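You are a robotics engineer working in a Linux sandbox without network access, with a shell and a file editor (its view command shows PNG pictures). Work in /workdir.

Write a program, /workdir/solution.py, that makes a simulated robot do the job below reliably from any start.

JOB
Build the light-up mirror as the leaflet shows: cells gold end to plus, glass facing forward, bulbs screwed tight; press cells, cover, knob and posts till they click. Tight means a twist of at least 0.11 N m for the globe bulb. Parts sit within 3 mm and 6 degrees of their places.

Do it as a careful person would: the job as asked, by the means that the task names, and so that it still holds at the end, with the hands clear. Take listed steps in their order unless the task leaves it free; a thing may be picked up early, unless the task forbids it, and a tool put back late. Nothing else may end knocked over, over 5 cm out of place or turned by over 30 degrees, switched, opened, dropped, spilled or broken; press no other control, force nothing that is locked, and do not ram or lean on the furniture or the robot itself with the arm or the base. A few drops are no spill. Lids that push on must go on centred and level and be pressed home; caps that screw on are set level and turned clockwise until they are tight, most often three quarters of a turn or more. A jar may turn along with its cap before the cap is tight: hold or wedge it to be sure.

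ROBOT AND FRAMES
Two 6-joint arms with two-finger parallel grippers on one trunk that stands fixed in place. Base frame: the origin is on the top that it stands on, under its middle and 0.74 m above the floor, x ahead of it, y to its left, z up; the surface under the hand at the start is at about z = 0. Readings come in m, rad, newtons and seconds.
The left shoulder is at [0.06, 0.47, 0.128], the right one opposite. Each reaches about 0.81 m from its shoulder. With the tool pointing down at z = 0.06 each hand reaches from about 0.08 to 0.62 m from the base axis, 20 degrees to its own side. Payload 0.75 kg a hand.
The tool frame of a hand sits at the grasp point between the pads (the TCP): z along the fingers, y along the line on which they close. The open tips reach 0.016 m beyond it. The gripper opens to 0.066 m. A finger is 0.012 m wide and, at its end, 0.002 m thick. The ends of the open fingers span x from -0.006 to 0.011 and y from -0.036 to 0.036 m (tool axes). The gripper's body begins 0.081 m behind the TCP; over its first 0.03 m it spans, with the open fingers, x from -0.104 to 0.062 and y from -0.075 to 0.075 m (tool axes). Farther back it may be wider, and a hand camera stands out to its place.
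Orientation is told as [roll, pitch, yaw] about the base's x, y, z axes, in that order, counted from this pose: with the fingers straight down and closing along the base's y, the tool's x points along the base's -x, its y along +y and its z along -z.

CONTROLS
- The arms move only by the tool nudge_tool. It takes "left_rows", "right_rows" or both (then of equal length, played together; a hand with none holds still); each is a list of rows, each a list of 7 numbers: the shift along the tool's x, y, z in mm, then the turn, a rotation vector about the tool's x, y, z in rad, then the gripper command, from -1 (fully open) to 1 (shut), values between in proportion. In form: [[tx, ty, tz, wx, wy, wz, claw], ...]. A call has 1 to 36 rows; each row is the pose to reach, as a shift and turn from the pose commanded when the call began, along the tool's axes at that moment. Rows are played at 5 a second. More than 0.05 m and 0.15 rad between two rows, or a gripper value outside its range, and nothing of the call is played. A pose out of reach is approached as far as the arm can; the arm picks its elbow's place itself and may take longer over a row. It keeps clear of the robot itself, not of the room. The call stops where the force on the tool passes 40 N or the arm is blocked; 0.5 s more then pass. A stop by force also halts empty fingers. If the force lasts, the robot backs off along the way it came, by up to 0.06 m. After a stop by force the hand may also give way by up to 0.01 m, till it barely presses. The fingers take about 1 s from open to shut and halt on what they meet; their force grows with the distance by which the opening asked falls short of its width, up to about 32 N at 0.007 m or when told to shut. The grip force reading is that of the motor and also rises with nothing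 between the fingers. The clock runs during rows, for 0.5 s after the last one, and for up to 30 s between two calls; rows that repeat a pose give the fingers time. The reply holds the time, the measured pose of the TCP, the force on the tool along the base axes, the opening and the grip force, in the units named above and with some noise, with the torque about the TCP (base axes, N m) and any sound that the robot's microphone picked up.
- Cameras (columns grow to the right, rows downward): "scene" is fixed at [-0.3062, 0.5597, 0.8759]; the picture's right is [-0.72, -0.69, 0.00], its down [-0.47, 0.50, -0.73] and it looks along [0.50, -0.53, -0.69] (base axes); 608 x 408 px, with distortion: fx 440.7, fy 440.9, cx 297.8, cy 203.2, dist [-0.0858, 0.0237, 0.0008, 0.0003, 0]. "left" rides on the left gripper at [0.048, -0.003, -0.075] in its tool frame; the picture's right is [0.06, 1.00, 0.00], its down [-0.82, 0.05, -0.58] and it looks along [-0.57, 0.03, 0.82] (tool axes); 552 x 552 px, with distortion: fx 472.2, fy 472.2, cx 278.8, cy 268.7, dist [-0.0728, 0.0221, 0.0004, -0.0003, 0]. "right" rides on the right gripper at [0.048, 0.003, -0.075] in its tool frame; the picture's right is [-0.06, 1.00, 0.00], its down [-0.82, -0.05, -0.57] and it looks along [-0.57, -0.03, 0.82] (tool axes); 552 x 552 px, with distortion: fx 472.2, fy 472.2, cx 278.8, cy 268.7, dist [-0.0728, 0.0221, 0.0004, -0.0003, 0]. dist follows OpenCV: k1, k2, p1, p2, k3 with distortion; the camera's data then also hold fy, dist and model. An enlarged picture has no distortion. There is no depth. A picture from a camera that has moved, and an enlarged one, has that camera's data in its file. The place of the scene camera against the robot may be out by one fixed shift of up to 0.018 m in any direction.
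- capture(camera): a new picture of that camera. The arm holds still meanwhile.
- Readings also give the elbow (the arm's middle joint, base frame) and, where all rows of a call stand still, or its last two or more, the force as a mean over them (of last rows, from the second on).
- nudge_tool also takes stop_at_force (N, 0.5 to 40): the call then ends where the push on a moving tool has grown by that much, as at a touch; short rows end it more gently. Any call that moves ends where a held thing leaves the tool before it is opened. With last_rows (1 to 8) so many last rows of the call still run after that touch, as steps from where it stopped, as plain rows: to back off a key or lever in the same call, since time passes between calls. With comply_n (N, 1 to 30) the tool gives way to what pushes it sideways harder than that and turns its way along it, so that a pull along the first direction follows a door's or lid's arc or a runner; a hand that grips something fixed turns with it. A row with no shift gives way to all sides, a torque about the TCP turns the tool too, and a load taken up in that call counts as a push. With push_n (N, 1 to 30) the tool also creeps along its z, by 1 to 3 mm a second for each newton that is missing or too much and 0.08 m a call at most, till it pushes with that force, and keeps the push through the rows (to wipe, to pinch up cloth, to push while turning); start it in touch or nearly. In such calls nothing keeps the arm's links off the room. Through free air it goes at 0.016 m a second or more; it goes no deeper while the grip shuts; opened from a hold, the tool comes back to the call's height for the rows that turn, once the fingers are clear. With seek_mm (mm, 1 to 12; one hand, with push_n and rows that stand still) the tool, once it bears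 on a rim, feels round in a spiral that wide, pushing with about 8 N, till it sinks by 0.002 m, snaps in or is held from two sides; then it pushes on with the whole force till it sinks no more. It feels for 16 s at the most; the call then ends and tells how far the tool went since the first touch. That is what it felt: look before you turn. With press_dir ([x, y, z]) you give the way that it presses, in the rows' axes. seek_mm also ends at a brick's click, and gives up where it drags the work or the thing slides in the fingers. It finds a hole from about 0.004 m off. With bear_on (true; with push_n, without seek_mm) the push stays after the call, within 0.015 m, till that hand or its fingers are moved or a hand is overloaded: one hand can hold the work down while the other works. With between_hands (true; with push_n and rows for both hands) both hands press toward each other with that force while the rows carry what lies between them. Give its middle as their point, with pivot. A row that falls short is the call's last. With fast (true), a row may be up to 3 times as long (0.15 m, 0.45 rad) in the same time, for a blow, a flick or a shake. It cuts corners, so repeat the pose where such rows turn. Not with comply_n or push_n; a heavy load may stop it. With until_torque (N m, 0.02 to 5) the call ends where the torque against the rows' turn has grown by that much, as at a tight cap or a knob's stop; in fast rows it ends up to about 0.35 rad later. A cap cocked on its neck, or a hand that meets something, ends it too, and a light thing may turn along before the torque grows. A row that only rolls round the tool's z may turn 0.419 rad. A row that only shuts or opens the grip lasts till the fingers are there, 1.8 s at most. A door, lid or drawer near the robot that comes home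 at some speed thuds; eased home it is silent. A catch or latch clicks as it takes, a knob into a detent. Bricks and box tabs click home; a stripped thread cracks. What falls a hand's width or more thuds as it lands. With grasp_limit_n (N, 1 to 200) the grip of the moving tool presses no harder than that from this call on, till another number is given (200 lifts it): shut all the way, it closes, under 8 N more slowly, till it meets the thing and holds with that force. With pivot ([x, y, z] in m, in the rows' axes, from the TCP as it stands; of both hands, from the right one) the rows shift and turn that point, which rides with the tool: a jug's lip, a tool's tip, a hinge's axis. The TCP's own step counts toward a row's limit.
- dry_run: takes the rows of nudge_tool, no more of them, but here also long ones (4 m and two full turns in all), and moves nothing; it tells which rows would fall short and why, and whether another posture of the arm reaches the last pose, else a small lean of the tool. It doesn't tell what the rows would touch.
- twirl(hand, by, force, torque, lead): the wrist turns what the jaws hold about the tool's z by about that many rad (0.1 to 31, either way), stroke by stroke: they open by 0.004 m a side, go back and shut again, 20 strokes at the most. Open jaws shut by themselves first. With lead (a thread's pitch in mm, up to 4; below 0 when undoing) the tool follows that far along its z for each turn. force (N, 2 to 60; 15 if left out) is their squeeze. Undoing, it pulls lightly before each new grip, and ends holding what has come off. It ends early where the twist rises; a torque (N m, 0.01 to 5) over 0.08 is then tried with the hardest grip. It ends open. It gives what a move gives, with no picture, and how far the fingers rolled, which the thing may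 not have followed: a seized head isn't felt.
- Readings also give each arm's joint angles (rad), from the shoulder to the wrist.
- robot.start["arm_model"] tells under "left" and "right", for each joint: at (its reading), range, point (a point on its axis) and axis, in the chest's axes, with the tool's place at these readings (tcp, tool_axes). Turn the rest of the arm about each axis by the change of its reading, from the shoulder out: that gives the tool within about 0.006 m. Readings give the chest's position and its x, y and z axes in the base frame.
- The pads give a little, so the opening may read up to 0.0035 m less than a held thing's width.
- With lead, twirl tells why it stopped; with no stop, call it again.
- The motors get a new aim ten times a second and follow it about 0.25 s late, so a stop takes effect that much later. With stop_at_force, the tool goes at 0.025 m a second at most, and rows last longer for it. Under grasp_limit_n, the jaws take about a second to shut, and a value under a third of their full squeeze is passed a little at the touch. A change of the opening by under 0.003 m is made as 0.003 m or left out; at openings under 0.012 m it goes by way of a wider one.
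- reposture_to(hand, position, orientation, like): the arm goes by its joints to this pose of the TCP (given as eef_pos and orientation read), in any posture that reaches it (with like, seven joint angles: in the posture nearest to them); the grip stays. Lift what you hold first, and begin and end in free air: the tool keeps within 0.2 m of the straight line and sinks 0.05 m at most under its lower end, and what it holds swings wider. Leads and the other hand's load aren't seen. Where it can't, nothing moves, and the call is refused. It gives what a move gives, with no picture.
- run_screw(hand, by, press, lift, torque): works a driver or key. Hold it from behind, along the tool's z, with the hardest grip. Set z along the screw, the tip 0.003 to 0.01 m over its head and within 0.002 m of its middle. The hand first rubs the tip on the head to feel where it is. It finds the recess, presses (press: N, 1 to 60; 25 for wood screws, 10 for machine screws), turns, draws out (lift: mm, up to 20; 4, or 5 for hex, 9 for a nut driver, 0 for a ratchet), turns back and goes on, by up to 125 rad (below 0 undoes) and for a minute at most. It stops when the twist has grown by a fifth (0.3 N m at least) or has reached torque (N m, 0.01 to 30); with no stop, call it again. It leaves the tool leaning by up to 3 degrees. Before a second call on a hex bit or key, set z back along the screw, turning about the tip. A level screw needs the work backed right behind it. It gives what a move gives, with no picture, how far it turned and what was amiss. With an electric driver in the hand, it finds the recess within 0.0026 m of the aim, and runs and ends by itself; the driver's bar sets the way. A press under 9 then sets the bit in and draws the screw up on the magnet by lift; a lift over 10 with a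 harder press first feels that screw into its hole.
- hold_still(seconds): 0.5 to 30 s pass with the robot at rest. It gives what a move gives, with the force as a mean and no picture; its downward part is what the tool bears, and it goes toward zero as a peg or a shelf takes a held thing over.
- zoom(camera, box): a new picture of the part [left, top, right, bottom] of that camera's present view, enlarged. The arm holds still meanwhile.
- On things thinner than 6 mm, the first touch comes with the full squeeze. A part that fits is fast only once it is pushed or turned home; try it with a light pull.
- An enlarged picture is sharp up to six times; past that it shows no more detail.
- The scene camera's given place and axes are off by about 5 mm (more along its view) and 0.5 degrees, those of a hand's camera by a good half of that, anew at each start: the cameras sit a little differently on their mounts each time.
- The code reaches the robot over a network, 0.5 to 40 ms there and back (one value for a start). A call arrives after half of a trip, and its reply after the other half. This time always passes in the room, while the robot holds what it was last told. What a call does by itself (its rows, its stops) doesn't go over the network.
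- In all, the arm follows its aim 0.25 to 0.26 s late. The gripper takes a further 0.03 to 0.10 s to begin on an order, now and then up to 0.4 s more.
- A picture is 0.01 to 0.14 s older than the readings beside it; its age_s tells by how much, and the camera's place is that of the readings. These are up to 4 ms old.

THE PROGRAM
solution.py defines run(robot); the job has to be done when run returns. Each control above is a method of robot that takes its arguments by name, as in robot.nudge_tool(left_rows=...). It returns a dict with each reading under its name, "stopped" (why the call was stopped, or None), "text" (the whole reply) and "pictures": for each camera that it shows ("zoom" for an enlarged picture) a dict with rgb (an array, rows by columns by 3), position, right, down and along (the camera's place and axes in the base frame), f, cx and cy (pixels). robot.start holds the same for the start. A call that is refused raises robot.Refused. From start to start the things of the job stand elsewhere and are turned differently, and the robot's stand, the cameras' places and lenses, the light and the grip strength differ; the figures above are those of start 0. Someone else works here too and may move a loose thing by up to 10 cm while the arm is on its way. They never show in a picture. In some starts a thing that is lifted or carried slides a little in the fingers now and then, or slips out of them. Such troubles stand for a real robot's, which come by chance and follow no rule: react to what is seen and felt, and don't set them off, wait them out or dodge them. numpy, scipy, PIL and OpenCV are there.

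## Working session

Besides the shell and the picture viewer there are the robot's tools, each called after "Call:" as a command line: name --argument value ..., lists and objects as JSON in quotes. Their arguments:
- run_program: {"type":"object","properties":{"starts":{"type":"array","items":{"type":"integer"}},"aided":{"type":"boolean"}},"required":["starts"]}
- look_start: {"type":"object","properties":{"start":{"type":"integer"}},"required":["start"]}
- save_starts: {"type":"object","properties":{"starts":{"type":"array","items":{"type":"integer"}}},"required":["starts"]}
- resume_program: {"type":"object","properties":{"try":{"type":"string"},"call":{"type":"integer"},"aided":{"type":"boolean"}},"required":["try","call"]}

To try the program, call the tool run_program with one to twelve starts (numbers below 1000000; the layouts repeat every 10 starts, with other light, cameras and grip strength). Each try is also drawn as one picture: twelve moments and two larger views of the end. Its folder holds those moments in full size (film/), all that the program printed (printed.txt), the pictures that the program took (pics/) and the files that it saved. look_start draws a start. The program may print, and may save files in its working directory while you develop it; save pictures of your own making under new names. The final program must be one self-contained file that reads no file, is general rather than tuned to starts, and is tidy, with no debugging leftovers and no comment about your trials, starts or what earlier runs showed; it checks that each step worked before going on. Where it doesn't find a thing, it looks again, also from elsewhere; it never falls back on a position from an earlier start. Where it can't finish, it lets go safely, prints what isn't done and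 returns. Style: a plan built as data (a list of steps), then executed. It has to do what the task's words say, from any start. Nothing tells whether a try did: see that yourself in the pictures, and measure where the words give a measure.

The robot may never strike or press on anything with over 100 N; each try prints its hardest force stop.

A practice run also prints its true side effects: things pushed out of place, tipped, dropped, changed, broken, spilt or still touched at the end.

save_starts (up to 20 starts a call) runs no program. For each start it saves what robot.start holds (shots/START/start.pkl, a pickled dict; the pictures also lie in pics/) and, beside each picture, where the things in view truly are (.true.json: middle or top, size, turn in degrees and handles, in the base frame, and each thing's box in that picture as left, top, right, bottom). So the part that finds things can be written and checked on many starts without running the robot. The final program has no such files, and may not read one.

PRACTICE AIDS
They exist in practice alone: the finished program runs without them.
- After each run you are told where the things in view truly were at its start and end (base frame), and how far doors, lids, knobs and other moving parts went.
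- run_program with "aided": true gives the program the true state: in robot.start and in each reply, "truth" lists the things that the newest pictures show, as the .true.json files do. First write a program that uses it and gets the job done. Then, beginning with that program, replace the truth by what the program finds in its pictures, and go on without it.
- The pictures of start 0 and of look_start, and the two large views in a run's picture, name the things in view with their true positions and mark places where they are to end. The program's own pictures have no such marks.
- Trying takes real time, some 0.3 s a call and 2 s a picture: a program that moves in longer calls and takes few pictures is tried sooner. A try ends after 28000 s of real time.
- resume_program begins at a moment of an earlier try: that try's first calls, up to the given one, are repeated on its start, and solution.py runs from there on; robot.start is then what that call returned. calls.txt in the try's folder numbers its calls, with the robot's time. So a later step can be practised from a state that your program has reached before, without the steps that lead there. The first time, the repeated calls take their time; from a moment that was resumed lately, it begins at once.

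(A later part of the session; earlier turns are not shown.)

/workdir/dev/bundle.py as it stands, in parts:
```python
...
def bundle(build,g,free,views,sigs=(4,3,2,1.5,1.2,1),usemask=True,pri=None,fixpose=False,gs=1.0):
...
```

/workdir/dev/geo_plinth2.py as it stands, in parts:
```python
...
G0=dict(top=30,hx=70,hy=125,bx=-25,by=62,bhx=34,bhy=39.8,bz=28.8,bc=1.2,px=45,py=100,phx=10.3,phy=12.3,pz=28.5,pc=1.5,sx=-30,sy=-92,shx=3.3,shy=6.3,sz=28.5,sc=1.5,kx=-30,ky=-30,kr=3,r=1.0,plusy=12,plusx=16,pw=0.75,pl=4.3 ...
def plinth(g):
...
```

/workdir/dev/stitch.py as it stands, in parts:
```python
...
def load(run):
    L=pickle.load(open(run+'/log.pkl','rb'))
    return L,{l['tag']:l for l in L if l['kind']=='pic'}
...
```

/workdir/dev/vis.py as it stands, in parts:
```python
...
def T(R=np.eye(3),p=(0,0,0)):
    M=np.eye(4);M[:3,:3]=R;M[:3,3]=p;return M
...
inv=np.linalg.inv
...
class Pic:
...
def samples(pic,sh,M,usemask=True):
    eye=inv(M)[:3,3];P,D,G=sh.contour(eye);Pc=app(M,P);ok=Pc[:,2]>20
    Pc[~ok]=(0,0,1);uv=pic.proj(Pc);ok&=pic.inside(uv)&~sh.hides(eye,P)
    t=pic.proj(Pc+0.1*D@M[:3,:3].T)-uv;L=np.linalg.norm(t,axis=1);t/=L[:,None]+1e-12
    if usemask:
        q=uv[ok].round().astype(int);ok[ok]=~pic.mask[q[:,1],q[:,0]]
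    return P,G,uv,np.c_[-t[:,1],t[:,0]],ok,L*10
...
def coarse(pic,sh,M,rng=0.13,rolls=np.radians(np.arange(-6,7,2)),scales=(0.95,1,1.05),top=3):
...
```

Call:
run_program --starts '[0,1,2]' --aided true

```text
start 0: the program ran to its end; ended at 284 s after 292 calls; force stops 3, the hardest at 44 N; side effects: none; picture: runs/005_start0/film.png
truly, at the start (base frame, m): mirror panel middle [0.176, 0.325, 0.066], turned -6.0 degrees; bulb rail middle [0.163, 0.202, 0.04], turned -6.0 degrees; round magnifier middle [0.17, 0.264, 0.055], turned -6.0 degrees; blue cell middle [0.153, -0.197, 0.031], turned -90.0 degrees; blue cell middle [0.153, -0.283, 0.031], turned -90.0 degrees; battery cover middle [0.079, -0.205, 0.033], turned -90.0 degrees; dimmer knob middle [0.079, -0.295, 0.031], turned -90.0 degrees; grooved post middle [0.085, 0.272, 0.084], turned -96.0 degrees; grooved post middle [0.254, 0.255, 0.084], turned -96.0 degrees; globe bulb middle [0.212, -0.2, 0.035], turned -90.0 degrees; globe bulb middle [0.212, -0.28, 0.035], turned -90.0 degrees; globe bulb middle [0.272, -0.2, 0.035], turned -90.0 degrees; globe bulb middle [0.272, -0.28, 0.035], turned -90.0 degrees; frame holder middle [0.17, 0.264, 0.012], turned -96.0 degrees; bulb holder middle [0.167, -0.24, 0.014], turned -90.0 degrees
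truly, at the end (base frame, m): mirror panel middle [0.176, 0.325, 0.066], turned -6.0 degrees; bulb rail middle [0.163, 0.202, 0.04], turned -6.0 degrees; round magnifier middle [0.17, 0.264, 0.055], turned -6.0 degrees; blue cell middle [0.153, -0.197, 0.031], turned -90.0 degrees; blue cell middle [0.153, -0.283, 0.031], turned -90.0 degrees; battery cover middle [0.079, -0.205, 0.033], turned -90.0 degrees; dimmer knob middle [0.079, -0.295, 0.031], turned -90.0 degrees; grooved post middle [0.085, 0.272, 0.084], turned -96.0 degrees; grooved post middle [0.254, 0.255, 0.084], turned -96.0 degrees; globe bulb middle [0.212, -0.2, 0.035], turned -90.0 degrees; globe bulb middle [0.212, -0.28, 0.035], turned -90.0 degrees; globe bulb middle [0.272, -0.2, 0.035], turned -90.0 degrees; globe bulb middle [0.272, -0.28, 0.035], turned -90.0 degrees; mirror plinth middle [0.176, 0.0, 0.021], turned -90.0 degrees; mirror leaflet middle [0.434, 0.016, 0.133], turned -93.0 degrees; frame holder middle [0.17, 0.264, 0.012], turned -96.0 degrees

start 1: the program ran to its end; ended at 295 s after 292 calls; force stops 1, the hardest at 42 N; side effects: none; picture: runs/005_start1/film.png
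truly, at the start (base frame, m): mirror panel middle [0.161, 0.341, 0.066], turned 13.0 degrees; bulb rail middle [0.189, 0.22, 0.04], turned 13.0 degrees; round magnifier middle [0.175, 0.28, 0.055], turned 13.0 degrees; blue cell middle [0.158, -0.219, 0.031], turned -92.0 degrees; blue cell middle [0.154, -0.305, 0.031], turned -92.0 degrees; battery cover middle [0.083, -0.223, 0.033], turned -92.0 degrees; dimmer knob middle [0.079, -0.313, 0.031], turned -92.0 degrees; grooved post middle [0.092, 0.261, 0.084], turned -77.0 degrees; grooved post middle [0.258, 0.299, 0.084], turned -77.0 degrees; globe bulb middle [0.216, -0.224, 0.035], turned -92.0 degrees; globe bulb middle [0.213, -0.304, 0.035], turned -92.0 degrees; globe bulb middle [0.276, -0.227, 0.035], turned -92.0 degrees; globe bulb middle [0.273, -0.307, 0.035], turned -92.0 degrees; frame holder middle [0.175, 0.28, 0.012], turned -77.0 degrees; bulb holder middle [0.169, -0.262, 0.014], turned -92.0 degrees
truly, at the end (base frame, m): mirror panel middle [0.161, 0.341, 0.066], turned 13.0 degrees; bulb rail middle [0.189, 0.22, 0.04], turned 13.0 degrees; round magnifier middle [0.175, 0.28, 0.055], turned 13.0 degrees; blue cell middle [0.158, -0.219, 0.031], turned -92.0 degrees; blue cell middle [0.154, -0.305, 0.031], turned -92.0 degrees; battery cover middle [0.083, -0.223, 0.033], turned -92.0 degrees; dimmer knob middle [0.079, -0.313, 0.031], turned -92.0 degrees; grooved post middle [0.092, 0.261, 0.084], turned -77.0 degrees; grooved post middle [0.258, 0.299, 0.084], turned -77.0 degrees; globe bulb middle [0.216, -0.224, 0.035], turned -92.0 degrees; globe bulb middle [0.213, -0.304, 0.035], turned -92.0 degrees; globe bulb middle [0.276, -0.227, 0.035], turned -92.0 degrees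; globe bulb middle [0.273, -0.307, 0.035], turned -92.0 degrees; bulb holder middle [0.169, -0.262, 0.014], turned -92.0 degrees; frame holder middle [0.175, 0.28, 0.012], turned -77.0 degrees; mirror leaflet middle [0.445, 0.005, 0.133], turned -90.0 degrees

start 2: the program ran to its end; ended at 282 s after 292 calls; force stops 0; side effects: none; picture: runs/005_start2/film.png
truly, at the start (base frame, m): mirror panel middle [0.184, 0.314, 0.066], turned -6.0 degrees; bulb rail middle [0.171, 0.19, 0.04], turned -6.0 degrees; round magnifier middle [0.178, 0.252, 0.055], turned -6.0 degrees; blue cell middle [0.166, -0.229, 0.031], turned -90.0 degrees; blue cell middle [0.165, -0.315, 0.031], turned -90.0 degrees; battery cover middle [0.091, -0.237, 0.033], turned -90.0 degrees; dimmer knob middle [0.091, -0.327, 0.031], turned -90.0 degrees; grooved post middle [0.093, 0.261, 0.084], turned -96.0 degrees; grooved post middle [0.262, 0.243, 0.084], turned -96.0 degrees; globe bulb middle [0.224, -0.233, 0.035], turned -90.0 degrees; globe bulb middle [0.224, -0.313, 0.035], turned -90.0 degrees; globe bulb middle [0.284, -0.233, 0.035], turned -90.0 degrees; globe bulb middle [0.284, -0.313, 0.035], turned -90.0 degrees; bulb holder middle [0.179, -0.272, 0.014], turned -90.0 degrees; frame holder middle [0.178, 0.252, 0.012], turned -96.0 degrees
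truly, at the end (base frame, m): mirror panel middle [0.184, 0.314, 0.066], turned -6.0 degrees; bulb rail middle [0.171, 0.19, 0.04], turned -6.0 degrees; round magnifier middle [0.178, 0.252, 0.055], turned -6.0 degrees; blue cell middle [0.166, -0.229, 0.031], turned -90.0 degrees; blue cell middle [0.165, -0.315, 0.031], turned -90.0 degrees; battery cover middle [0.091, -0.237, 0.033], turned -90.0 degrees; dimmer knob middle [0.091, -0.327, 0.031], turned -90.0 degrees; grooved post middle [0.093, 0.261, 0.084], turned -96.0 degrees; grooved post middle [0.262, 0.243, 0.084], turned -96.0 degrees; globe bulb middle [0.224, -0.233, 0.035], turned -90.0 degrees; globe bulb middle [0.224, -0.313, 0.035], turned -90.0 degrees; globe bulb middle [0.284, -0.233, 0.035], turned -90.0 degrees; globe bulb middle [0.284, -0.313, 0.035], turned -90.0 degrees; mirror leaflet middle [0.552, -0.033, 0.133], turned -65.0 degrees; mirror plinth middle [0.176, 0.0, 0.021], turned -90.0 degrees; bulb holder middle [0.179, -0.272, 0.014], turned -90.0 degrees
```

```bash
cd /workdir; for s in 0 1 2; do mkdir -p dev/r005_$s; cp runs/005_start$s/log.pkl dev/r005_$s/; done; python3 -c "
import pickle,numpy as np
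np.set_printoptions(precision=3,suppress=True,linewidth=170)
for s in (0,1,2):
    L=pickle.load(open(f'dev/r005_{s}/log.pkl','rb'))
    last=None
    for i,l in enumerate(L):
        if l['kind']=='go':
            r=l['reply'];sd=l['side']
            if r['stopped']: print(s,i,sd,r['stopped'],l['cmd'][:3,3],r[sd+'_eef_pos'],r[sd+'_orientation'],r[sd+'_ft_force'],r[sd+'_joint angles'])
            ex=[k for k in r if k not in L[1]['reply'] and 'joints allow' not in k]
            if ex: print(s,i,{k:r[k] for k in ex})
            for t in r.get('truth',[]):
                if 'leaflet' in t['name'] and t['centre']!=last: last=t['centre'];print('leaf',s,i,sd,t['centre'],t['yaw'],l['cmd'][:3,3])
"; cut -c1-200 runs/005_start2/printed.txt | head; grep -v zoom runs/005_start0/calls.txt | head -5
```

```text
leaf 0 2 right [0.434, 0.016, 0.133] -93.0 [ 0.19 -0.1   0.28]
0 3 {'left_mean force': [-2.08, 0.11, -1.52], 'right_mean force': [0.28, -0.75, 2.49]}
0 5 {'left_mean force': [-1.88, -0.22, -0.74], 'right_mean force': [3.0, 13.98, 2.39]}
0 7 {'left_mean force': [-1.08, -0.07, -0.84], 'right_mean force': [-0.18, -2.53, 0.0]}
0 9 {'left_mean force': [-0.97, -0.09, -0.57], 'right_mean force': [4.16, 13.03, 1.58]}
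0 11 {'left_mean force': [-0.99, -0.07, -0.36], 'right_mean force': [1.29, 19.81, 3.5]}
0 13 {'left_mean force': [-0.72, -0.04, 0.04], 'right_mean force': [5.39, 14.22, 2.77]}
0 15 {'right hand out of reach, approached as far as the arm can': 'row 12 (row 12: joint 5 at its end (1 is at the shoulder); short by 0.012 m and 0.122 rad)'}
0 17 {'right hand out of reach, approached as far as the arm can': 'row 1 (row 1: joint 5 at its end (1 is at the shoulder); short by 0.003 m and 0.052 rad)'}
0 19 {'left_mean force': [-0.54, -0.1, -0.14], 'right_mean force': [-11.09, -18.87, -1.14]}
0 21 {'right hand out of reach, approached as far as the arm can': 'row 14 (row 14: joint 5 at its end (1 is at the shoulder); short by 0.006 m and 0.105 rad)'}
0 23 {'right hand out of reach, approached as far as the arm can': 'row 1 (row 1: joint 5 at its end (1 is at the shoulder); short by 0.02 m and 0.07 rad)'}
0 25 {'left_mean force': [-0.5, -0.21, -0.25], 'right_mean force': [-0.07, 16.11, 3.84]}
0 27 {'left_mean force': [-0.41, -0.01, -0.05], 'right_mean force': [-1.23, -13.76, -1.18]}
0 29 {'left_mean force': [-0.46, 0.41, -0.15], 'right_mean force': [-6.04, -17.96, -4.25]}
0 31 {'left_mean force': [-0.13, -0.08, -0.01], 'right_mean force': [-0.11, 17.2, 1.36]}
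0 33 {'left_mean force': [-0.38, -0.02, -0.11], 'right_mean force': [-4.29, -19.73, -8.14]}
0 35 {'right hand out of reach, approached as far as the arm can': "row 5 (row 5: the arm would meet the robot's body; short by 0.029 m and 0.07 rad)"}
0 37 {'left_mean force': [-0.55, 0.07, 0.14], 'right_mean force': [-5.48, -14.21, -4.84]}
0 39 {'right hand out of reach, approached as far as the arm can': 'row 10 (row 10: joint 5 at its end (1 is at the shoulder); short by 0.003 m and 0.087 rad)'}
0 41 {'left_mean force': [-0.04, 0.17, -0.17], 'right_mean force': [5.2, 17.04, 2.8]}
0 43 {'left_mean force': [-0.25, -0.17, -0.01], 'right_mean force': [3.32, 18.84, 3.12]}
0 45 {'left_mean force': [-0.29, 0.24, 0.03], 'right_mean force': [0.98, 15.13, -0.35]}
0 47 {'right hand out of reach, approached as far as the arm can': 'row 15 (row 15: joint 5 at its end (1 is at the shoulder); short by 0.006 m and 0.052 rad)'}
0 49 {'left_mean force': [-0.32, 0.11, -0.03], 'right_mean force': [1.85, 16.37, 5.3]}
0 51 {'right hand out of reach, approached as far as the arm can': 'row 4 (row 4: the arm is stretched; short by 0.015 m and 0.052 rad)'}
0 53 {'right hand out of reach, approached as far as the arm can': 'row 1 (row 1: joint 6 at its end (1 is at the shoulder); short by 0.013 m and 0.052 rad)'}
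0 55 {'left_mean force': [0.14, -0.29, 0.0], 'right_mean force': [0.75, 2.11, -2.7]}
0 56 {'left_mean force': [-0.27, 0.22, 0.25], 'right_mean force': [0.73, 4.36, -1.05]}
0 58 {'left_mean force': [0.02, -0.16, 0.0], 'right_mean force': [0.56, 4.58, -0.52]}
0 60 {'left_mean force': [-0.35, -0.28, 0.13], 'right_mean force': [0.65, 4.64, -1.14]}
0 62 {'left_mean force': [-0.06, 0.02, 0.02], 'right_mean force': [0.69, 4.78, -0.72]}
0 145 {'right hand out of reach, approached as far as the arm can': 'row 2 (row 2: the arm is stretched; short by 0.007 m and 0.017 rad)'}
0 146 {'right hand out of reach, approached as far as the arm can': 'row 1 (row 1: the arm is stretched; short by 0.021 m and 0.105 rad)'}
0 148 left stopped in row 16 (left hand): the force on the tool passed its limit at 40 N (the readings are from after the stop) (hand on the other arm); the commanded pose is now the measured one [0.19 0.1  0.28] [0.2228, 0.1244, 0.282] [0.019, 0.045, -1.643] [2.5, -5.3, 5.5] [1.15, 0.119, 0.0, 1.241, -0.04, 1.812, -0.503]
0 148 {'stops so far': '1, the hardest at 40 N', 'stopped in row 16 (left hand)': 'the force on the tool passed its limit at 40 N (the readings are from after the stop) (hand on the other arm); the commanded pose is now the measured one'}
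0 149 left stopped in row 7 (right hand): the force on the tool passed its limit at 40 N (the readings are from after the stop) (hand on the other arm); the commanded pose is now the measured one [0.209 0.072 0.208] [0.246, 0.1175, 0.2403] [-0.227, 0.042, -1.326] [2.0, -2.1, 0.1] [0.984, 0.208, 0.0, 1.279, 0.204, 1.768, -0.309]
0 149 {'stops so far': '2, the hardest at 40 N', 'stopped in row 7 (right hand)': 'the force on the tool passed its limit at 40 N (the readings are from after the stop) (hand on the other arm); the commanded pose is now the measured one'}
0 151 {'left hand out of reach, approached as far as the arm can': 'row 5 (row 5: the arm would meet the other arm; short by 0.009 m and 0.122 rad)', 'stops so far': '2, the hardest at 40 N'}
0 153 {'left_mean force': [5.23, -7.9, 5.13], 'right_mean force': [-1.16, -1.84, -2.97], 'stops so far': '2, the hardest at 40 N'}
0 155 {'left_mean force': [-7.08, 7.89, -3.86], 'right_mean force': [0.3, 3.23, -3.57], 'stops so far': '2, the hardest at 40 N'}
0 157 {'left_mean force': [-11.43, 12.31, -5.9], 'right_mean force': [0.27, 2.99, -3.14], 'stops so far': '2, the hardest at 40 N'}
0 159 {'left_mean force': [6.39, -6.34, 6.88], 'right_mean force': [0.45, 3.22, -2.74], 'stops so far': '2, the hardest at 40 N'}
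0 161 {'left_mean force': [0.65, -0.91, 4.02], 'right_mean force': [0.42, 4.07, -2.21], 'stops so far': '2, the hardest at 40 N'}
0 163 {'left_mean force': [-2.53, 35.33, -6.95], 'right_mean force': [-0.45, -19.35, 3.21], 'stops so far': '2, the hardest at 40 N'}
0 165 {'left_mean force': [7.08, -8.3, 6.76], 'right_mean force': [-0.89, -5.54, 0.21], 'stops so far': '2, the hardest at 40 N'}
0 167 {'left_mean force': [1.12, -0.73, 3.3], 'right_mean force': [-1.2, -4.82, -0.06], 'stops so far': '2, the hardest at 40 N'}
0 169 {'left_mean force': [1.22, -0.97, 4.32], 'right_mean force': [-0.87, -4.52, 0.04], 'stops so far': '2, the hardest at 40 N'}
0 171 {'left_mean force': [-8.08, 8.72, -4.23], 'right_mean force': [-0.93, -3.83, -0.06], 'stops so far': '2, the hardest at 40 N'}
0 173 {'left_mean force': [4.96, -7.99, 5.44], 'right_mean force': [-0.47, -3.82, 0.09], 'stops so far': '2, the hardest at 40 N'}
0 175 left stopped in row 5 (left hand): the force on the tool passed its limit at 44 N (the readings are from after the stop) (hand on the other arm); the commanded pose is now the measured one [ 0.2   -0.006  0.166] [0.2715, 0.1219, 0.2424] [0.208, -0.197, -2.721] [8.0, -8.8, 4.8] [0.909, 0.049, 0.0, 1.491, 0.239, 1.447, -1.805]
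0 175 {'stops so far': '3, the hardest at 44 N', 'stopped in row 5 (left hand)': 'the force on the tool passed its limit at 44 N (the readings are from after the stop) (hand on the other arm); the commanded pose is now the measured one'}
0 177 {'left_mean force': [3.17, -3.23, -1.72], 'right_mean force': [1.6, 7.1, 1.86], 'stops so far': '3, the hardest at 44 N'}
0 179 {'left hand out of reach, approached as far as the arm can': 'row 11 (row 11: the arm would meet the other arm; short by 0.013 m and 0.14 rad)', 'the right wrist leant on something, up to 11 N': '', 'stops so far': '3, the hardest at 44 N'}
0 181 {'left_mean force': [5.42, -6.75, 6.16], 'right_mean force': [-1.14, -6.98, -3.82], 'the right wrist leant on something, up to 16 N': '', 'stops so far': '3, the hardest at 44 N'}
0 183 {'left_mean force': [-5.86, 7.88, -5.97], 'right_mean force': [-0.91, -5.34, -2.95], 'stops so far': '3, the hardest at 44 N'}
0 185 {'left hand out of reach, approached as far as the arm can': 'row 3 (row 3: joint 5 at its end (1 is at the shoulder); short by 0.015 m and 0.035 rad)', 'stops so far': '3, the hardest at 44 N'}
0 187 {'left_mean force': [6.67, -5.44, 3.05], 'right_mean force': [-0.56, -3.53, -1.58], 'stops so far': '3, the hardest at 44 N'}
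0 189 {'left_mean force': [-7.51, 4.04, -6.41], 'right_mean force': [-0.56, -3.34, -1.44], 'stops so far': '3, the hardest at 44 N'}
0 191 {'left_mean force': [6.07, -2.94, 4.63], 'right_mean force': [-0.55, -3.09, -1.1], 'stops so far': '3, the hardest at 44 N'}
0 193 {'left_mean force': [4.6, -3.25, 3.17], 'right_mean force': [0.01, -2.7, -1.19], 'stops so far': '3, the hardest at 44 N'}
0 195 {'left_mean force': [0.61, -0.29, 4.7], 'right_mean force': [-0.48, -2.07, -0.55], 'stops so far': '3, the hardest at 44 N'}
0 197 {'left_mean force': [-1.34, 5.82, -5.13], 'right_mean force': [-0.19, -2.23, -0.92], 'stops so far': '3, the hardest at 44 N'}
0 199 {'left_mean force': [0.42, -1.0, -3.54], 'right_mean force': [-0.16, -1.37, -0.4], 'stops so far': '3, the hardest at 44 N'}
0 201 {'left_mean force': [-0.46, -1.02, 2.37], 'right_mean force': [-0.11, -1.36, -0.14], 'stops so far': '3, the hardest at 44 N'}
0 202 {'left_mean force': [0.42, -1.49, 3.47], 'right_mean force': [-0.16, -1.16, -0.46], 'stops so far': '3, the hardest at 44 N'}
0 204 {'left_mean force': [2.24, -2.69, 3.7], 'right_mean force': [-0.12, -1.07, -0.38], 'stops so far': '3, the hardest at 44 N'}
0 206 {'left_mean force': [2.24, -2.62, 3.86], 'right_mean force': [-0.02, -1.03, -0.16], 'stops so far': '3, the hardest at 44 N'}
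0 208 {'left_mean force': [1.76, -2.65, 2.97], 'right_mean force': [0.07, -1.11, -0.43], 'stops so far': '3, the hardest at 44 N'}
0 210 {'stops so far': '3, the hardest at 44 N'}
0 211 {'stops so far': '3, the hardest at 44 N'}
0 213 {'stops so far': '3, the hardest at 44 N'}
0 214 {'stops so far': '3, the hardest at 44 N'}
0 216 {'stops so far': '3, the hardest at 44 N'}
0 217 {'stops so far': '3, the hardest at 44 N'}
0 219 {'stops so far': '3, the hardest at 44 N'}
0 220 {'stops so far': '3, the hardest at 44 N'}
0 222 {'stops so far': '3, the hardest at 44 N'}
0 223 {'stops so far': '3, the hardest at 44 N'}
0 225 {'stops so far': '3, the hardest at 44 N'}
0 226 {'stops so far': '3, the hardest at 44 N'}
0 228 {'stops so far': '3, the hardest at 44 N'}
0 229 {'stops so far': '3, the hardest at 44 N'}
0 231 {'stops so far': '3, the hardest at 44 N'}
0 232 {'stops so far': '3, the hardest at 44 N'}
0 234 {'stops so far': '3, the hardest at 44 N'}
0 235 {'stops so far': '3, the hardest at 44 N'}
0 237 {'stops so far': '3, the hardest at 44 N'}
0 238 {'stops so far': '3, the hardest at 44 N'}
0 240 {'stops so far': '3, the hardest at 44 N'}
0 241 {'stops so far': '3, the hardest at 44 N'}
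0 243 {'stops so far': '3, the hardest at 44 N'}
0 244 {'stops so far': '3, the hardest at 44 N'}
0 246 {'stops so far': '3, the hardest at 44 N'}
0 247 {'stops so far': '3, the hardest at 44 N'}
0 249 {'stops so far': '3, the hardest at 44 N'}
0 250 {'stops so far': '3, the hardest at 44 N'}
0 252 {'stops so far': '3, the hardest at 44 N'}
0 253 {'stops so far': '3, the hardest at 44 N'}
0 255 {'stops so far': '3, the hardest at 44 N'}
0 256 {'stops so far': '3, the hardest at 44 N'}
0 258 {'stops so far': '3, the hardest at 44 N'}
0 259 {'stops so far': '3, the hardest at 44 N'}
0 261 {'stops so far': '3, the hardest at 44 N'}
0 262 {'stops so far': '3, the hardest at 44 N'}
0 264 {'stops so far': '3, the hardest at 44 N'}
0 265 {'stops so far': '3, the hardest at 44 N'}
0 267 {'stops so far': '3, the hardest at 44 N'}
0 268 {'stops so far': '3, the hardest at 44 N'}
0 270 {'stops so far': '3, the hardest at 44 N'}
0 271 {'stops so far': '3, the hardest at 44 N'}
0 273 {'stops so far': '3, the hardest at 44 N'}
0 274 {'stops so far': '3, the hardest at 44 N'}
0 276 {'stops so far': '3, the hardest at 44 N'}
0 277 {'stops so far': '3, the hardest at 44 N'}
0 279 {'stops so far': '3, the hardest at 44 N'}
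0 280 {'stops so far': '3, the hardest at 44 N'}
0 282 {'stops so far': '3, the hardest at 44 N'}
0 283 {'stops so far': '3, the hardest at 44 N'}
0 285 {'stops so far': '3, the hardest at 44 N'}
0 286 {'stops so far': '3, the hardest at 44 N'}
0 288 {'stops so far': '3, the hardest at 44 N'}
0 289 {'stops so far': '3, the hardest at 44 N'}
0 291 {'stops so far': '3, the hardest at 44 N'}
0 292 {'left hand out of reach, approached as far as the arm can': 'row 9 (row 9: joint 5 at its end (1 is at the shoulder); short by 0.019 m and 0.087 rad)', 'stops so far': '3, the hardest at 44 N'}
leaf 1 2 right [0.445, 0.005, 0.133] -90.0 [ 0.19 -0.1   0.28]
1 3 {'left_mean force': [-2.54, -0.02, -1.43], 'right_mean force': [-2.41, -17.61, -7.74]}
1 5 {'right hand out of reach, approached as far as the arm can': 'row 2 (row 2: joint 5 at its end (1 is at the shoulder); short by 0.009 m and 0.122 rad)'}
1 7 {'right hand out of reach, approached as far as the arm can': 'row 1 (row 1: joint 5 at its end (1 is at the shoulder); short by 0.008 m and 0.052 rad)'}
1 9 {'left_mean force': [-1.68, -0.28, -1.31], 'right_mean force': [0.47, 14.45, 1.89]}
1 11 {'left_mean force': [-1.87, -0.31, -1.03], 'right_mean force': [-2.09, -15.86, -3.84]}
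1 13 {'right hand out of reach, approached as far as the arm can': "row 11 (row 11: the arm would meet the robot's body; short by 0.007 m and 0.052 rad)"}
1 15 {'left_mean force': [-1.47, -0.03, -0.34], 'right_mean force': [0.84, 1.65, -4.82]}
1 17 {'left_mean force': [-1.29, 0.03, -0.43], 'right_mean force': [-6.34, -13.19, -5.64]}
1 19 {'right hand out of reach, approached as far as the arm can': 'row 8 (row 8: joint 5 at its end (1 is at the shoulder); short by 0.011 m and 0.122 rad)'}
1 21 {'left_mean force': [-0.95, -0.09, -0.57], 'right_mean force': [1.53, 21.9, -0.72]}
1 23 {'right hand out of reach, approached as far as the arm can': 'row 6 (row 6: joint 5 at its end (1 is at the shoulder); short by 0.012 m and 0.122 rad)'}
1 25 {'left_mean force': [-0.88, -0.22, -0.18], 'right_mean force': [3.45, 22.99, -0.3]}
1 27 {'right hand out of reach, approached as far as the arm can': "row 13 (row 13: the arm would meet the robot's body; short by 0.002 m and 0.157 rad)"}
1 29 {'left_mean force': [-0.87, 0.08, -0.12], 'right_mean force': [5.88, 18.06, 3.27]}
1 31 {'left_mean force': [-0.58, -0.17, 0.28], 'right_mean force': [2.73, 11.94, -2.4]}
1 33 {'left_mean force': [-0.69, -0.34, 0.05], 'right_mean force': [-1.79, -12.98, -3.02]}
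1 35 {'left_mean force': [-0.46, -0.14, -0.04], 'right_mean force': [5.07, 11.69, 4.02]}
1 37 {'left_mean force': [-0.38, -0.24, -0.09], 'right_mean force': [0.66, 2.22, -5.75]}
1 39 {'left_mean force': [-0.25, 0.25, 0.15], 'right_mean force': [3.25, 12.05, 0.62]}
1 41 {'left_mean force': [-0.43, 0.28, 0.03], 'right_mean force': [-1.11, -21.63, -5.61]}
1 43 {'left_mean force': [-0.46, 0.24, -0.11], 'right_mean force': [5.7, 12.06, -1.9]}
1 45 {'left_mean force': [-0.36, -0.2, -0.19], 'right_mean force': [-0.98, -14.52, 1.13]}
1 47 {'left_mean force': [-0.13, 0.06, 0.15], 'right_mean force': [3.27, 21.79, 19.53]}
1 49 {'left_mean force': [-0.23, -0.17, 0.12], 'right_mean force': [7.81, -6.48, 22.58]}
< truncated lines 151-154 >
....29, 0.03], 'right_mean force': [4.75, -11.37, 29.57]}
1 58 {'left_mean force': [-0.35, -0.08, -0.16], 'right_mean force': [5.3, -10.88, 29.91]}
1 60 {'left_mean force': [-0.06, -0.01, 0.07], 'right_mean force': [5.32, -10.86, 29.96]}
1 62 {'left_mean force': [-0.12, -0.13, 0.29], 'right_mean force': [4.85, -11.02, 29.55]}
1 133 right stopped in row 2 (right hand): the force on the tool passed its limit at 42 N (the readings are from after the stop); the commanded pose is now the measured one [ 0.18  -0.07   0.154] [0.2189, -0.0872, 0.0524] [-0.243, 0.11, 1.983] [1.0, 0.2, 2.7] [1.299, 0.281, 0.0, 1.831, -0.309, 0.981, -0.531]
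1 133 {'stops so far': '1, the hardest at 42 N', 'stopped in row 2 (right hand)': 'the force on the tool passed its limit at 42 N (the readings are from after the stop); the commanded pose is now the measured one'}
1 134 {'stops so far': '1, the hardest at 42 N'}
1 136 {'stops so far': '1, the hardest at 42 N'}
1 137 {'stops so far': '1, the hardest at 42 N'}
1 139 {'stops so far': '1, the hardest at 42 N'}
1 140 {'stops so far': '1, the hardest at 42 N'}
1 142 {'stops so far': '1, the hardest at 42 N'}
1 143 {'stops so far': '1, the hardest at 42 N'}
1 145 {'stops so far': '1, the hardest at 42 N'}
1 146 {'stops so far': '1, the hardest at 42 N'}
1 147 {'stops so far': '1, the hardest at 42 N'}
1 148 {'stops so far': '1, the hardest at 42 N'}
1 149 {'left hand out of reach, approached as far as the arm can': 'row 6 (row 6: joint 5 at its end (1 is at the shoulder); short by 0.014 m and 0.122 rad)', 'stops so far': '1, the hardest at 42 N'}
1 151 {'left hand out of reach, approached as far as the arm can': 'row 1 (row 1: joint 5 at its end (1 is at the shoulder); short by 0.009 m and 0.035 rad)', 'stops so far': '1, the hardest at 42 N'}
1 153 {'left_mean force': [4.69, -19.46, 4.41], 'right_mean force': [-5.28, -0.83, -1.58], 'stops so far': '1, the hardest at 42 N'}
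1 155 {'left_mean force': [4.1, -16.05, 3.29], 'right_mean force': [-4.92, -1.25, -1.85], 'stops so far': '1, the hardest at 42 N'}
1 157 {'left_mean force': [0.24, -13.62, 5.66], 'right_mean force': [-3.77, -0.63, -0.86], 'stops so far': '1, the hardest at 42 N'}
1 159 {'left_mean force': [-3.24, 12.41, -7.29], 'right_mean force': [-3.74, -0.76, -0.92], 'stops so far': '1, the hardest at 42 N'}
1 161 {'left_mean force': [4.94, -7.92, 5.37], 'right_mean force': [-2.75, -0.84, -0.28], 'stops so far': '1, the hardest at 42 N'}
1 163 {'left_mean force': [-5.41, 14.07, -9.06], 'right_mean force': [-2.4, -0.76, -0.73], 'stops so far': '1, the hardest at 42 N'}
1 165 {'left_mean force': [4.4, -15.4, 4.98], 'right_mean force': [-2.09, -0.78, -0.57], 'stops so far': '1, the hardest at 42 N'}
1 167 {'left_mean force': [-5.04, 13.35, -6.18], 'right_mean force': [-1.77, -0.22, -0.54], 'stops so far': '1, the hardest at 42 N'}
1 169 {'left_mean force': [5.14, -13.68, 5.93], 'right_mean force': [-0.95, -0.13, 0.04], 'stops so far': '1, the hardest at 42 N'}
1 171 {'left_mean force': [0.5, -1.36, 4.66], 'right_mean force': [-0.79, -0.07, -0.13], 'stops so far': '1, the hardest at 42 N'}
1 173 {'left_mean force': [3.18, -11.59, 3.9], 'right_mean force': [-0.64, -0.11, 0.14], 'stops so far': '1, the hardest at 42 N'}
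1 175 {'left hand out of reach, approached as far as the arm can': 'row 6 (row 6: joint 5 at its end (1 is at the shoulder); short by 0.025 m and 0.122 rad)', 'stops so far': '1, the hardest at 42 N'}
1 177 {'left_mean force': [2.21, -15.88, 6.69], 'right_mean force': [-0.4, 0.0, 0.23], 'stops so far': '1, the hardest at 42 N'}
1 179 {'left_mean force': [-1.41, 19.46, -7.4], 'right_mean force': [-0.27, -0.1, -0.13], 'stops so far': '1, the hardest at 42 N'}
1 181 {'left_mean force': [6.14, -13.05, 3.28], 'right_mean force': [-0.5, -0.15, -0.16], 'stops so far': '1, the hardest at 42 N'}
1 183 {'left_mean force': [6.73, -15.8, 4.79], 'right_mean force': [-0.31, -0.06, -0.05], 'stops so far': '1, the hardest at 42 N'}
1 185 {'left_mean force': [4.46, -12.27, 4.95], 'right_mean force': [-0.14, -0.12, -0.01], 'stops so far': '1, the hardest at 42 N'}
1 187 {'left_mean force': [2.82, -4.6, -1.59], 'right_mean force': [-0.24, -0.11, 0.0], 'stops so far': '1, the hardest at 42 N'}
1 189 {'left_mean force': [0.38, -12.43, 6.4], 'right_mean force': [-0.6, 0.03, -0.02], 'stops so far': '1, the hardest at 42 N'}
1 191 {'left_mean force': [-2.31, 11.11, -2.86], 'right_mean force': [-0.18, 0.06, 0.11], 'stops so far': '1, the hardest at 42 N'}
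1 193 {'left_mean force': [3.5, -11.77, 2.87], 'right_mean force': [-0.24, -0.21, -0.02], 'stops so far': '1, the hardest at 42 N'}
1 195 {'left_mean force': [2.37, -10.69, 4.99], 'right_mean force': [-0.25, 0.09, 0.06], 'stops so far': '1, the hardest at 42 N'}
1 197 {'left_mean force': [3.06, -11.13, 6.83], 'right_mean force': [-0.15, -0.02, 0.17], 'stops so far': '1, the hardest at 42 N'}
1 199 {'left_mean force': [-1.12, -0.12, 4.01], 'right_mean force': [-0.39, -0.02, 0.15], 'stops so far': '1, the hardest at 42 N'}
1 201 {'left_mean force': [-2.02, 10.1, -4.36], 'right_mean force': [-0.26, 0.22, 0.05], 'stops so far': '1, the hardest at 42 N'}
1 202 {'left_mean force': [-1.86, 9.81, -4.24], 'right_mean force': [-0.11, -0.26, 0.26], 'stops so far': '1, the hardest at 42 N'}
1 204 {'left_mean force': [-1.6, 9.19, -3.88], 'right_mean force': [-0.31, -0.06, -0.34], 'stops so far': '1, the hardest at 42 N'}
1 206 {'left_mean force': [-1.38, 7.02, -2.54], 'right_mean force': [-0.01, -0.04, 0.19], 'stops so far': '1, the hardest at 42 N'}
1 208 {'left_mean force': [-0.84, 5.92, -1.77], 'right_mean force': [-0.36, -0.06, 0.02], 'stops so far': '1, the hardest at 42 N'}
1 210 {'stops so far': '1, the hardest at 42 N'}
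1 211 {'stops so far': '1, the hardest at 42 N'}
1 213 {'stops so far': '1, the hardest at 42 N'}
1 214 {'stops so far': '1, the hardest at 42 N'}
1 216 {'stops so far': '1, the hardest at 42 N'}
1 217 {'stops so far': '1, the hardest at 42 N'}
1 219 {'stops so far': '1, the hardest at 42 N'}
1 220 {'stops so far': '1, the hardest at 42 N'}
1 222 {'stops so far': '1, the hardest at 42 N'}
1 223 {'stops so far': '1, the hardest at 42 N'}
1 225 {'stops so far': '1, the hardest at 42 N'}
1 226 {'stops so far': '1, the hardest at 42 N'}
1 228 {'stops so far': '1, the hardest at 42 N'}
1 229 {'stops so far': '1, the hardest at 42 N'}
1 231 {'stops so far': '1, the hardest at 42 N'}
1 232 {'stops so far': '1, the hardest at 42 N'}
1 234 {'stops so far': '1, the hardest at 42 N'}
1 235 {'stops so far': '1, the hardest at 42 N'}
1 237 {'stops so far': '1, the hardest at 42 N'}
1 238 {'stops so far': '1, the hardest at 42 N'}
1 240 {'stops so far': '1, the hardest at 42 N'}
1 241 {'stops so far': '1, the hardest at 42 N'}
1 243 {'stops so far': '1, the hardest at 42 N'}
1 244 {'stops so far': '1, the hardest at 42 N'}
1 246 {'stops so far': '1, the hardest at 42 N'}
1 247 {'stops so far': '1, the hardest at 42 N'}
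1 249 {'stops so far': '1, the hardest at 42 N'}
1 250 {'stops so far': '1, the hardest at 42 N'}
1 252 {'stops so far': '1, the hardest at 42 N'}
1 253 {'stops so far': '1, the hardest at 42 N'}
1 255 {'stops so far': '1, the hardest at 42 N'}
1 256 {'stops so far': '1, the hardest at 42 N'}
1 258 {'stops so far': '1, the hardest at 42 N'}
1 259 {'stops so far': '1, the hardest at 42 N'}
1 261 {'stops so far': '1, the hardest at 42 N'}
1 262 {'stops so far': '1, the hardest at 42 N'}
1 264 {'stops so far': '1, the hardest at 42 N'}
1 265 {'stops so far': '1, the hardest at 42 N'}
1 267 {'stops so far': '1, the hardest at 42 N'}
1 268 {'stops so far': '1, the hardest at 42 N'}
1 270 {'stops so far': '1, the hardest at 42 N'}
1 271 {'stops so far': '1, the hardest at 42 N'}
1 273 {'stops so far': '1, the hardest at 42 N'}
1 274 {'stops so far': '1, the hardest at 42 N'}
1 276 {'stops so far': '1, the hardest at 42 N'}
1 277 {'stops so far': '1, the hardest at 42 N'}
1 279 {'stops so far': '1, the hardest at 42 N'}
1 280 {'stops so far': '1, the hardest at 42 N'}
1 282 {'stops so far': '1, the hardest at 42 N'}
1 283 {'stops so far': '1, the hardest at 42 N'}
1 285 {'stops so far': '1, the hardest at 42 N'}
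1 286 {'stops so far': '1, the hardest at 42 N'}
1 288 {'stops so far': '1, the hardest at 42 N'}
1 289 {'stops so far': '1, the hardest at 42 N'}
1 291 {'stops so far': '1, the hardest at 42 N'}
1 292 {'stops so far': '1, the hardest at 42 N'}
leaf 2 2 right [0.446, 0.0, 0.133] -90.0 [ 0.19 -0.1   0.28]
2 3 {'left_mean force': [-3.4, -0.03, -2.88], 'right_mean force': [0.23, 1.5, 4.1]}
2 5 {'right hand out of reach, approached as far as the arm can': 'row 7 (row 7: joint 5 at its end (1 is at the shoulder); short by 0.008 m and 0.052 rad)'}
2 7 {'left_mean force': [-2.72, 0.17, -1.94], 'right_mean force': [7.01, 12.07, -2.66]}
2 9 {'left_mean force': [-1.98, 0.12, -1.23], 'right_mean force': [-8.44, -12.4, -3.45]}
2 11 {'left_mean force': [-1.73, -0.03, -1.4], 'right_mean force': [7.86, 10.21, 1.69]}
2 13 {'left_mean force': [-1.8, -0.09, -0.97], 'right_mean force': [-7.72, -13.96, -4.12]}
2 15 {'left_mean force': [-1.72, -0.04, -1.1], 'right_mean force': [9.6, 19.2, 4.94]}
2 17 {'left_mean force': [-1.45, -0.12, -0.58], 'right_mean force': [-6.87, -18.87, -2.85]}
2 19 {'left_mean force': [-0.93, 0.27, -0.43], 'right_mean force': [5.57, 12.93, -0.04]}
2 21 {'right hand out of reach, approached as far as the arm can': 'row 5 (row 5: the arm is stretched; short by 0.024 m and 0.122 rad)'}
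2 23 {'left_mean force': [-1.22, 0.1, -0.22], 'right_mean force': [8.1, 10.85, -3.38]}
2 25 {'left_mean force': [-0.72, -0.08, -0.26], 'right_mean force': [-7.54, -15.54, -4.93]}
2 27 {'left_mean force': [-0.77, 0.28, -0.51], 'right_mean force': [-0.3, -0.52, 3.23]}
2 29 {'left_mean force': [-0.53, 0.13, -0.49], 'right_mean force': [8.98, 9.5, -2.61]}
2 31 {'left_mean force': [-0.71, -0.33, -0.28], 'right_mean force': [-5.61, -11.68, -2.69]}
2 33 {'left_mean force': [-0.44, 0.18, -0.22], 'right_mean force': [5.81, 13.39, 0.64]}
2 35 {'left_mean force': [-0.38, -0.16, -0.28], 'right_mean force': [-8.23, -13.85, -0.58]}
2 37 {'left_mean force': [-0.35, -0.07, -0.34], 'right_mean force': [7.33, 12.81, 2.4]}
2 39 {'left_mean force': [-0.37, 0.05, -0.57], 'right_mean force': [-6.41, -13.96, -3.95]}
2 41 {'left_mean force': [-0.3, 0.08, -0.36], 'right_mean force': [5.89, 12.13, -1.24]}
2 43 {'left_mean force': [-0.24, 0.16, -0.12], 'right_mean force': [-7.41, -11.54, -2.81]}
2 45 {'left_mean force': [-0.33, -0.19, -0.06], 'right_mean force': [-5.9, -16.89, -2.63]}
2 47 {'left_mean force': [-0.18, 0.27, -0.23], 'right_mean force': [4.66, 16.84, 1.91]}
2 49 {'left_mean force': [-0.5, 0.27, 0.09], 'right_mean force': [5.5, 8.89, 0.78]}
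2 51 {'left_mean force': [-0.02, -0.3, 0.26], 'right_mean force': [5.22, 18.67, -1.25]}
2 53 {'left_mean force': [-0.2, 0.27, -0.11], 'right_mean force': [6.93, 13.43, -0.5]}
2 55 {'left_mean force': [-0.37, 0.05, 0.17], 'right_mean force': [6.46, 11.87, -2.15]}
2 56 {'left_mean force': [-0.2, -0.2, 0.13], 'right_mean force': [6.54, 11.21, -2.38]}
2 58 {'left_mean force': [-0.12, 0.29, -0.14], 'right_mean force': [5.61, 10.98, -2.83]}
2 60 {'left_mean force': [0.06, 0.14, -0.08], 'right_mean force': [5.68, 10.15, -2.48]}
2 62 {'left_mean force': [-0.21, -0.02, 0.07], 'right_mean force': [5.39, 10.1, -2.37]}
2 146 {'right hand out of reach, approached as far as the arm can': 'row 13 (row 13: the arm is stretched; short by 0.008 m and 0.035 rad)'}
leaf 2 146 right [0.552, -0.033, 0.133] -65.0 [ 0.3 -0.4  0.3]
2 149 {'left_mean force': [-3.2, 12.42, -6.84], 'right_mean force': [-2.07, -0.68, 1.59]}
2 151 {'left hand out of reach, approached as far as the arm can': 'row 5 (row 5: joint 5 at its end (1 is at the shoulder); short by 0.016 m and 0.105 rad)'}
2 153 {'left_mean force': [6.53, -17.22, 6.93], 'right_mean force': [-0.83, -0.48, 1.26]}
2 155 {'left_mean force': [4.32, -10.63, 0.96], 'right_mean force': [-0.54, -0.25, 1.05]}
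2 157 {'left_mean force': [-6.82, 9.07, -3.12], 'right_mean force': [-0.64, -0.3, 1.25]}
2 159 {'left_mean force': [-6.27, 11.44, -4.42], 'right_mean force': [-0.54, -0.13, 1.2]}
2 161 {'left_mean force': [-9.64, 14.8, -7.09], 'right_mean force': [-0.54, -0.19, 1.0]}
2 163 {'left_mean force': [-0.22, 0.06, -1.81], 'right_mean force': [-0.34, -0.42, 0.6]}
2 165 {'left hand out of reach, approached as far as the arm can': 'row 1 (row 1: joint 5 at its end (1 is at the shoulder); short by 0.008 m and 0.07 rad)'}
2 167 {'left hand out of reach, approached as far as the arm can': 'row 1 (row 1: joint 5 at its end (1 is at the shoulder); short by 0.024 m and 0.105 rad)'}
2 169 {'left_mean force': [3.42, -18.72, 4.13], 'right_mean force': [-0.56, -0.34, 0.71]}
2 171 {'left_mean force': [2.26, -10.95, 4.29], 'right_mean force': [-0.27, -0.33, 0.62]}
2 173 {'left hand out of reach, approached as far as the arm can': 'row 13 (row 13: joint 6 at its end (1 is at the shoulder); short by 0.008 m and 0.157 rad)'}
2 175 {'left_mean force': [-4.18, 13.29, -4.63], 'right_mean force': [-0.7, -0.04, 0.58]}
2 177 {'left_mean force': [-4.4, 15.04, -7.12], 'right_mean force': [-0.35, -0.23, 0.5]}
2 179 {'left hand out of reach, approached as far as the arm can': 'row 17 (row 17: joint 6 at its end (1 is at the shoulder); short by 0.005 m and 0.14 rad)'}
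2 181 {'left_mean force': [-3.99, 8.01, -3.6], 'right_mean force': [-0.48, -0.14, 0.51]}
2 183 {'left_mean force': [-2.66, 10.22, -6.3], 'right_mean force': [-0.24, 0.03, 0.14]}
2 185 {'left_mean force': [-1.92, 13.9, -8.05], 'right_mean force': [-0.39, -0.07, 0.55]}
2 187 {'left_mean force': [5.2, -18.07, 7.01], 'right_mean force': [-0.39, -0.35, 0.36]}
2 189 {'left_mean force': [6.33, -13.81, 4.57], 'right_mean force': [-0.34, -0.02, 0.53]}
2 191 {'left_mean force': [-0.06, -11.83, 0.8], 'right_mean force': [-0.14, -0.03, -0.04]}
2 193 {'left hand out of reach, approached as far as the arm can': 'row 7 (row 7: joint 5 at its end (1 is at the shoulder); short by 0.009 m and 0.052 rad)'}
2 195 {'left_mean force': [-0.52, -10.76, 2.77], 'right_mean force': [-0.36, -0.1, 0.33]}
2 197 {'left_mean force': [-0.69, 10.59, -5.98], 'right_mean force': [-0.14, -0.2, 0.04]}
2 199 {'left_mean force': [5.22, -12.97, 4.08], 'right_mean force': [-0.26, 0.26, 0.06]}
2 201 {'left_mean force': [4.98, -13.12, 2.09], 'right_mean force': [-0.28, -0.16, 0.04]}
2 202 {'left_mean force': [4.85, -12.55, 2.26], 'right_mean force': [-0.03, -0.26, -0.12]}
2 204 {'left_mean force': [4.8, -12.14, 2.2], 'right_mean force': [-0.16, -0.09, 0.09]}
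2 206 {'left_mean force': [4.49, -11.64, 1.6], 'right_mean force': [-0.25, 0.07, 0.48]}
2 208 {'left_mean force': [4.22, -11.3, 1.5], 'right_mean force': [-0.26, 0.23, -0.11]}
2 292 {'left hand out of reach, approached as far as the arm can': 'row 4 (row 4: the arm is stretched; short by 0.023 m and 0.105 rad)'}
1 1.2 s nudge_tool
2 4.7 s nudge_tool
3 7.3 s nudge_tool
5 9.7 s nudge_tool
7 14.9 s nudge_tool
```

```bash
cd /workdir
cat > dev/kin1.py <<'EOF'
import sys;sys.path.insert(0,'dev')
from geo_plinth2 import *
G=dict(G0,bhx=34,bhy=40,bz=29,bc=1,pz=28,sz=28,plusy=11,plusx=15.5,bot=0)
sh=plinth(G);out={}
for s in (0,1,2):
    L=pickle.load(open(f'dev/r005_{s}/log.pkl','rb'));rows=[]
    for l in L:
        if l['kind']!='pic': continue
        pic=Pic(l['pic']);M=inv(pic.pose)@T(p=(176,0,0));sd=l['side']
        if samples(pic,sh,M)[4].sum()<350: continue
        try: M,i=coarse(pic,sh,M,rolls=np.radians([-4,-2,0,2,4]),scales=(1,),top=2)
        except Exception as e: continue
        if i['score']<0.8: continue
        rows.append(dict(side=sd,tag=l['tag'],cam=pic.pose,M=M,H=i['H'],q=np.array(l['reply'][sd+'_joint angles']),cmd=l['cmd'],reply={k:v for k,v in l['reply'].items() if k not in('truth','text')},score=i['score']))
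    out[s]=dict(rows=rows,model=L[0]['reply']['arm_model'],start={k:v for k,v in L[0]['reply'].items() if k not in('pictures','truth')});print(s,len(rows))
pickle.dump(out,open('dev/kin1.pkl','wb'))
EOF
time python3 dev/kin1.py
```

```text
0 113
1 78
2 110
real	1m47.306s
user	1m39.755s
sys	0m2.200s
```

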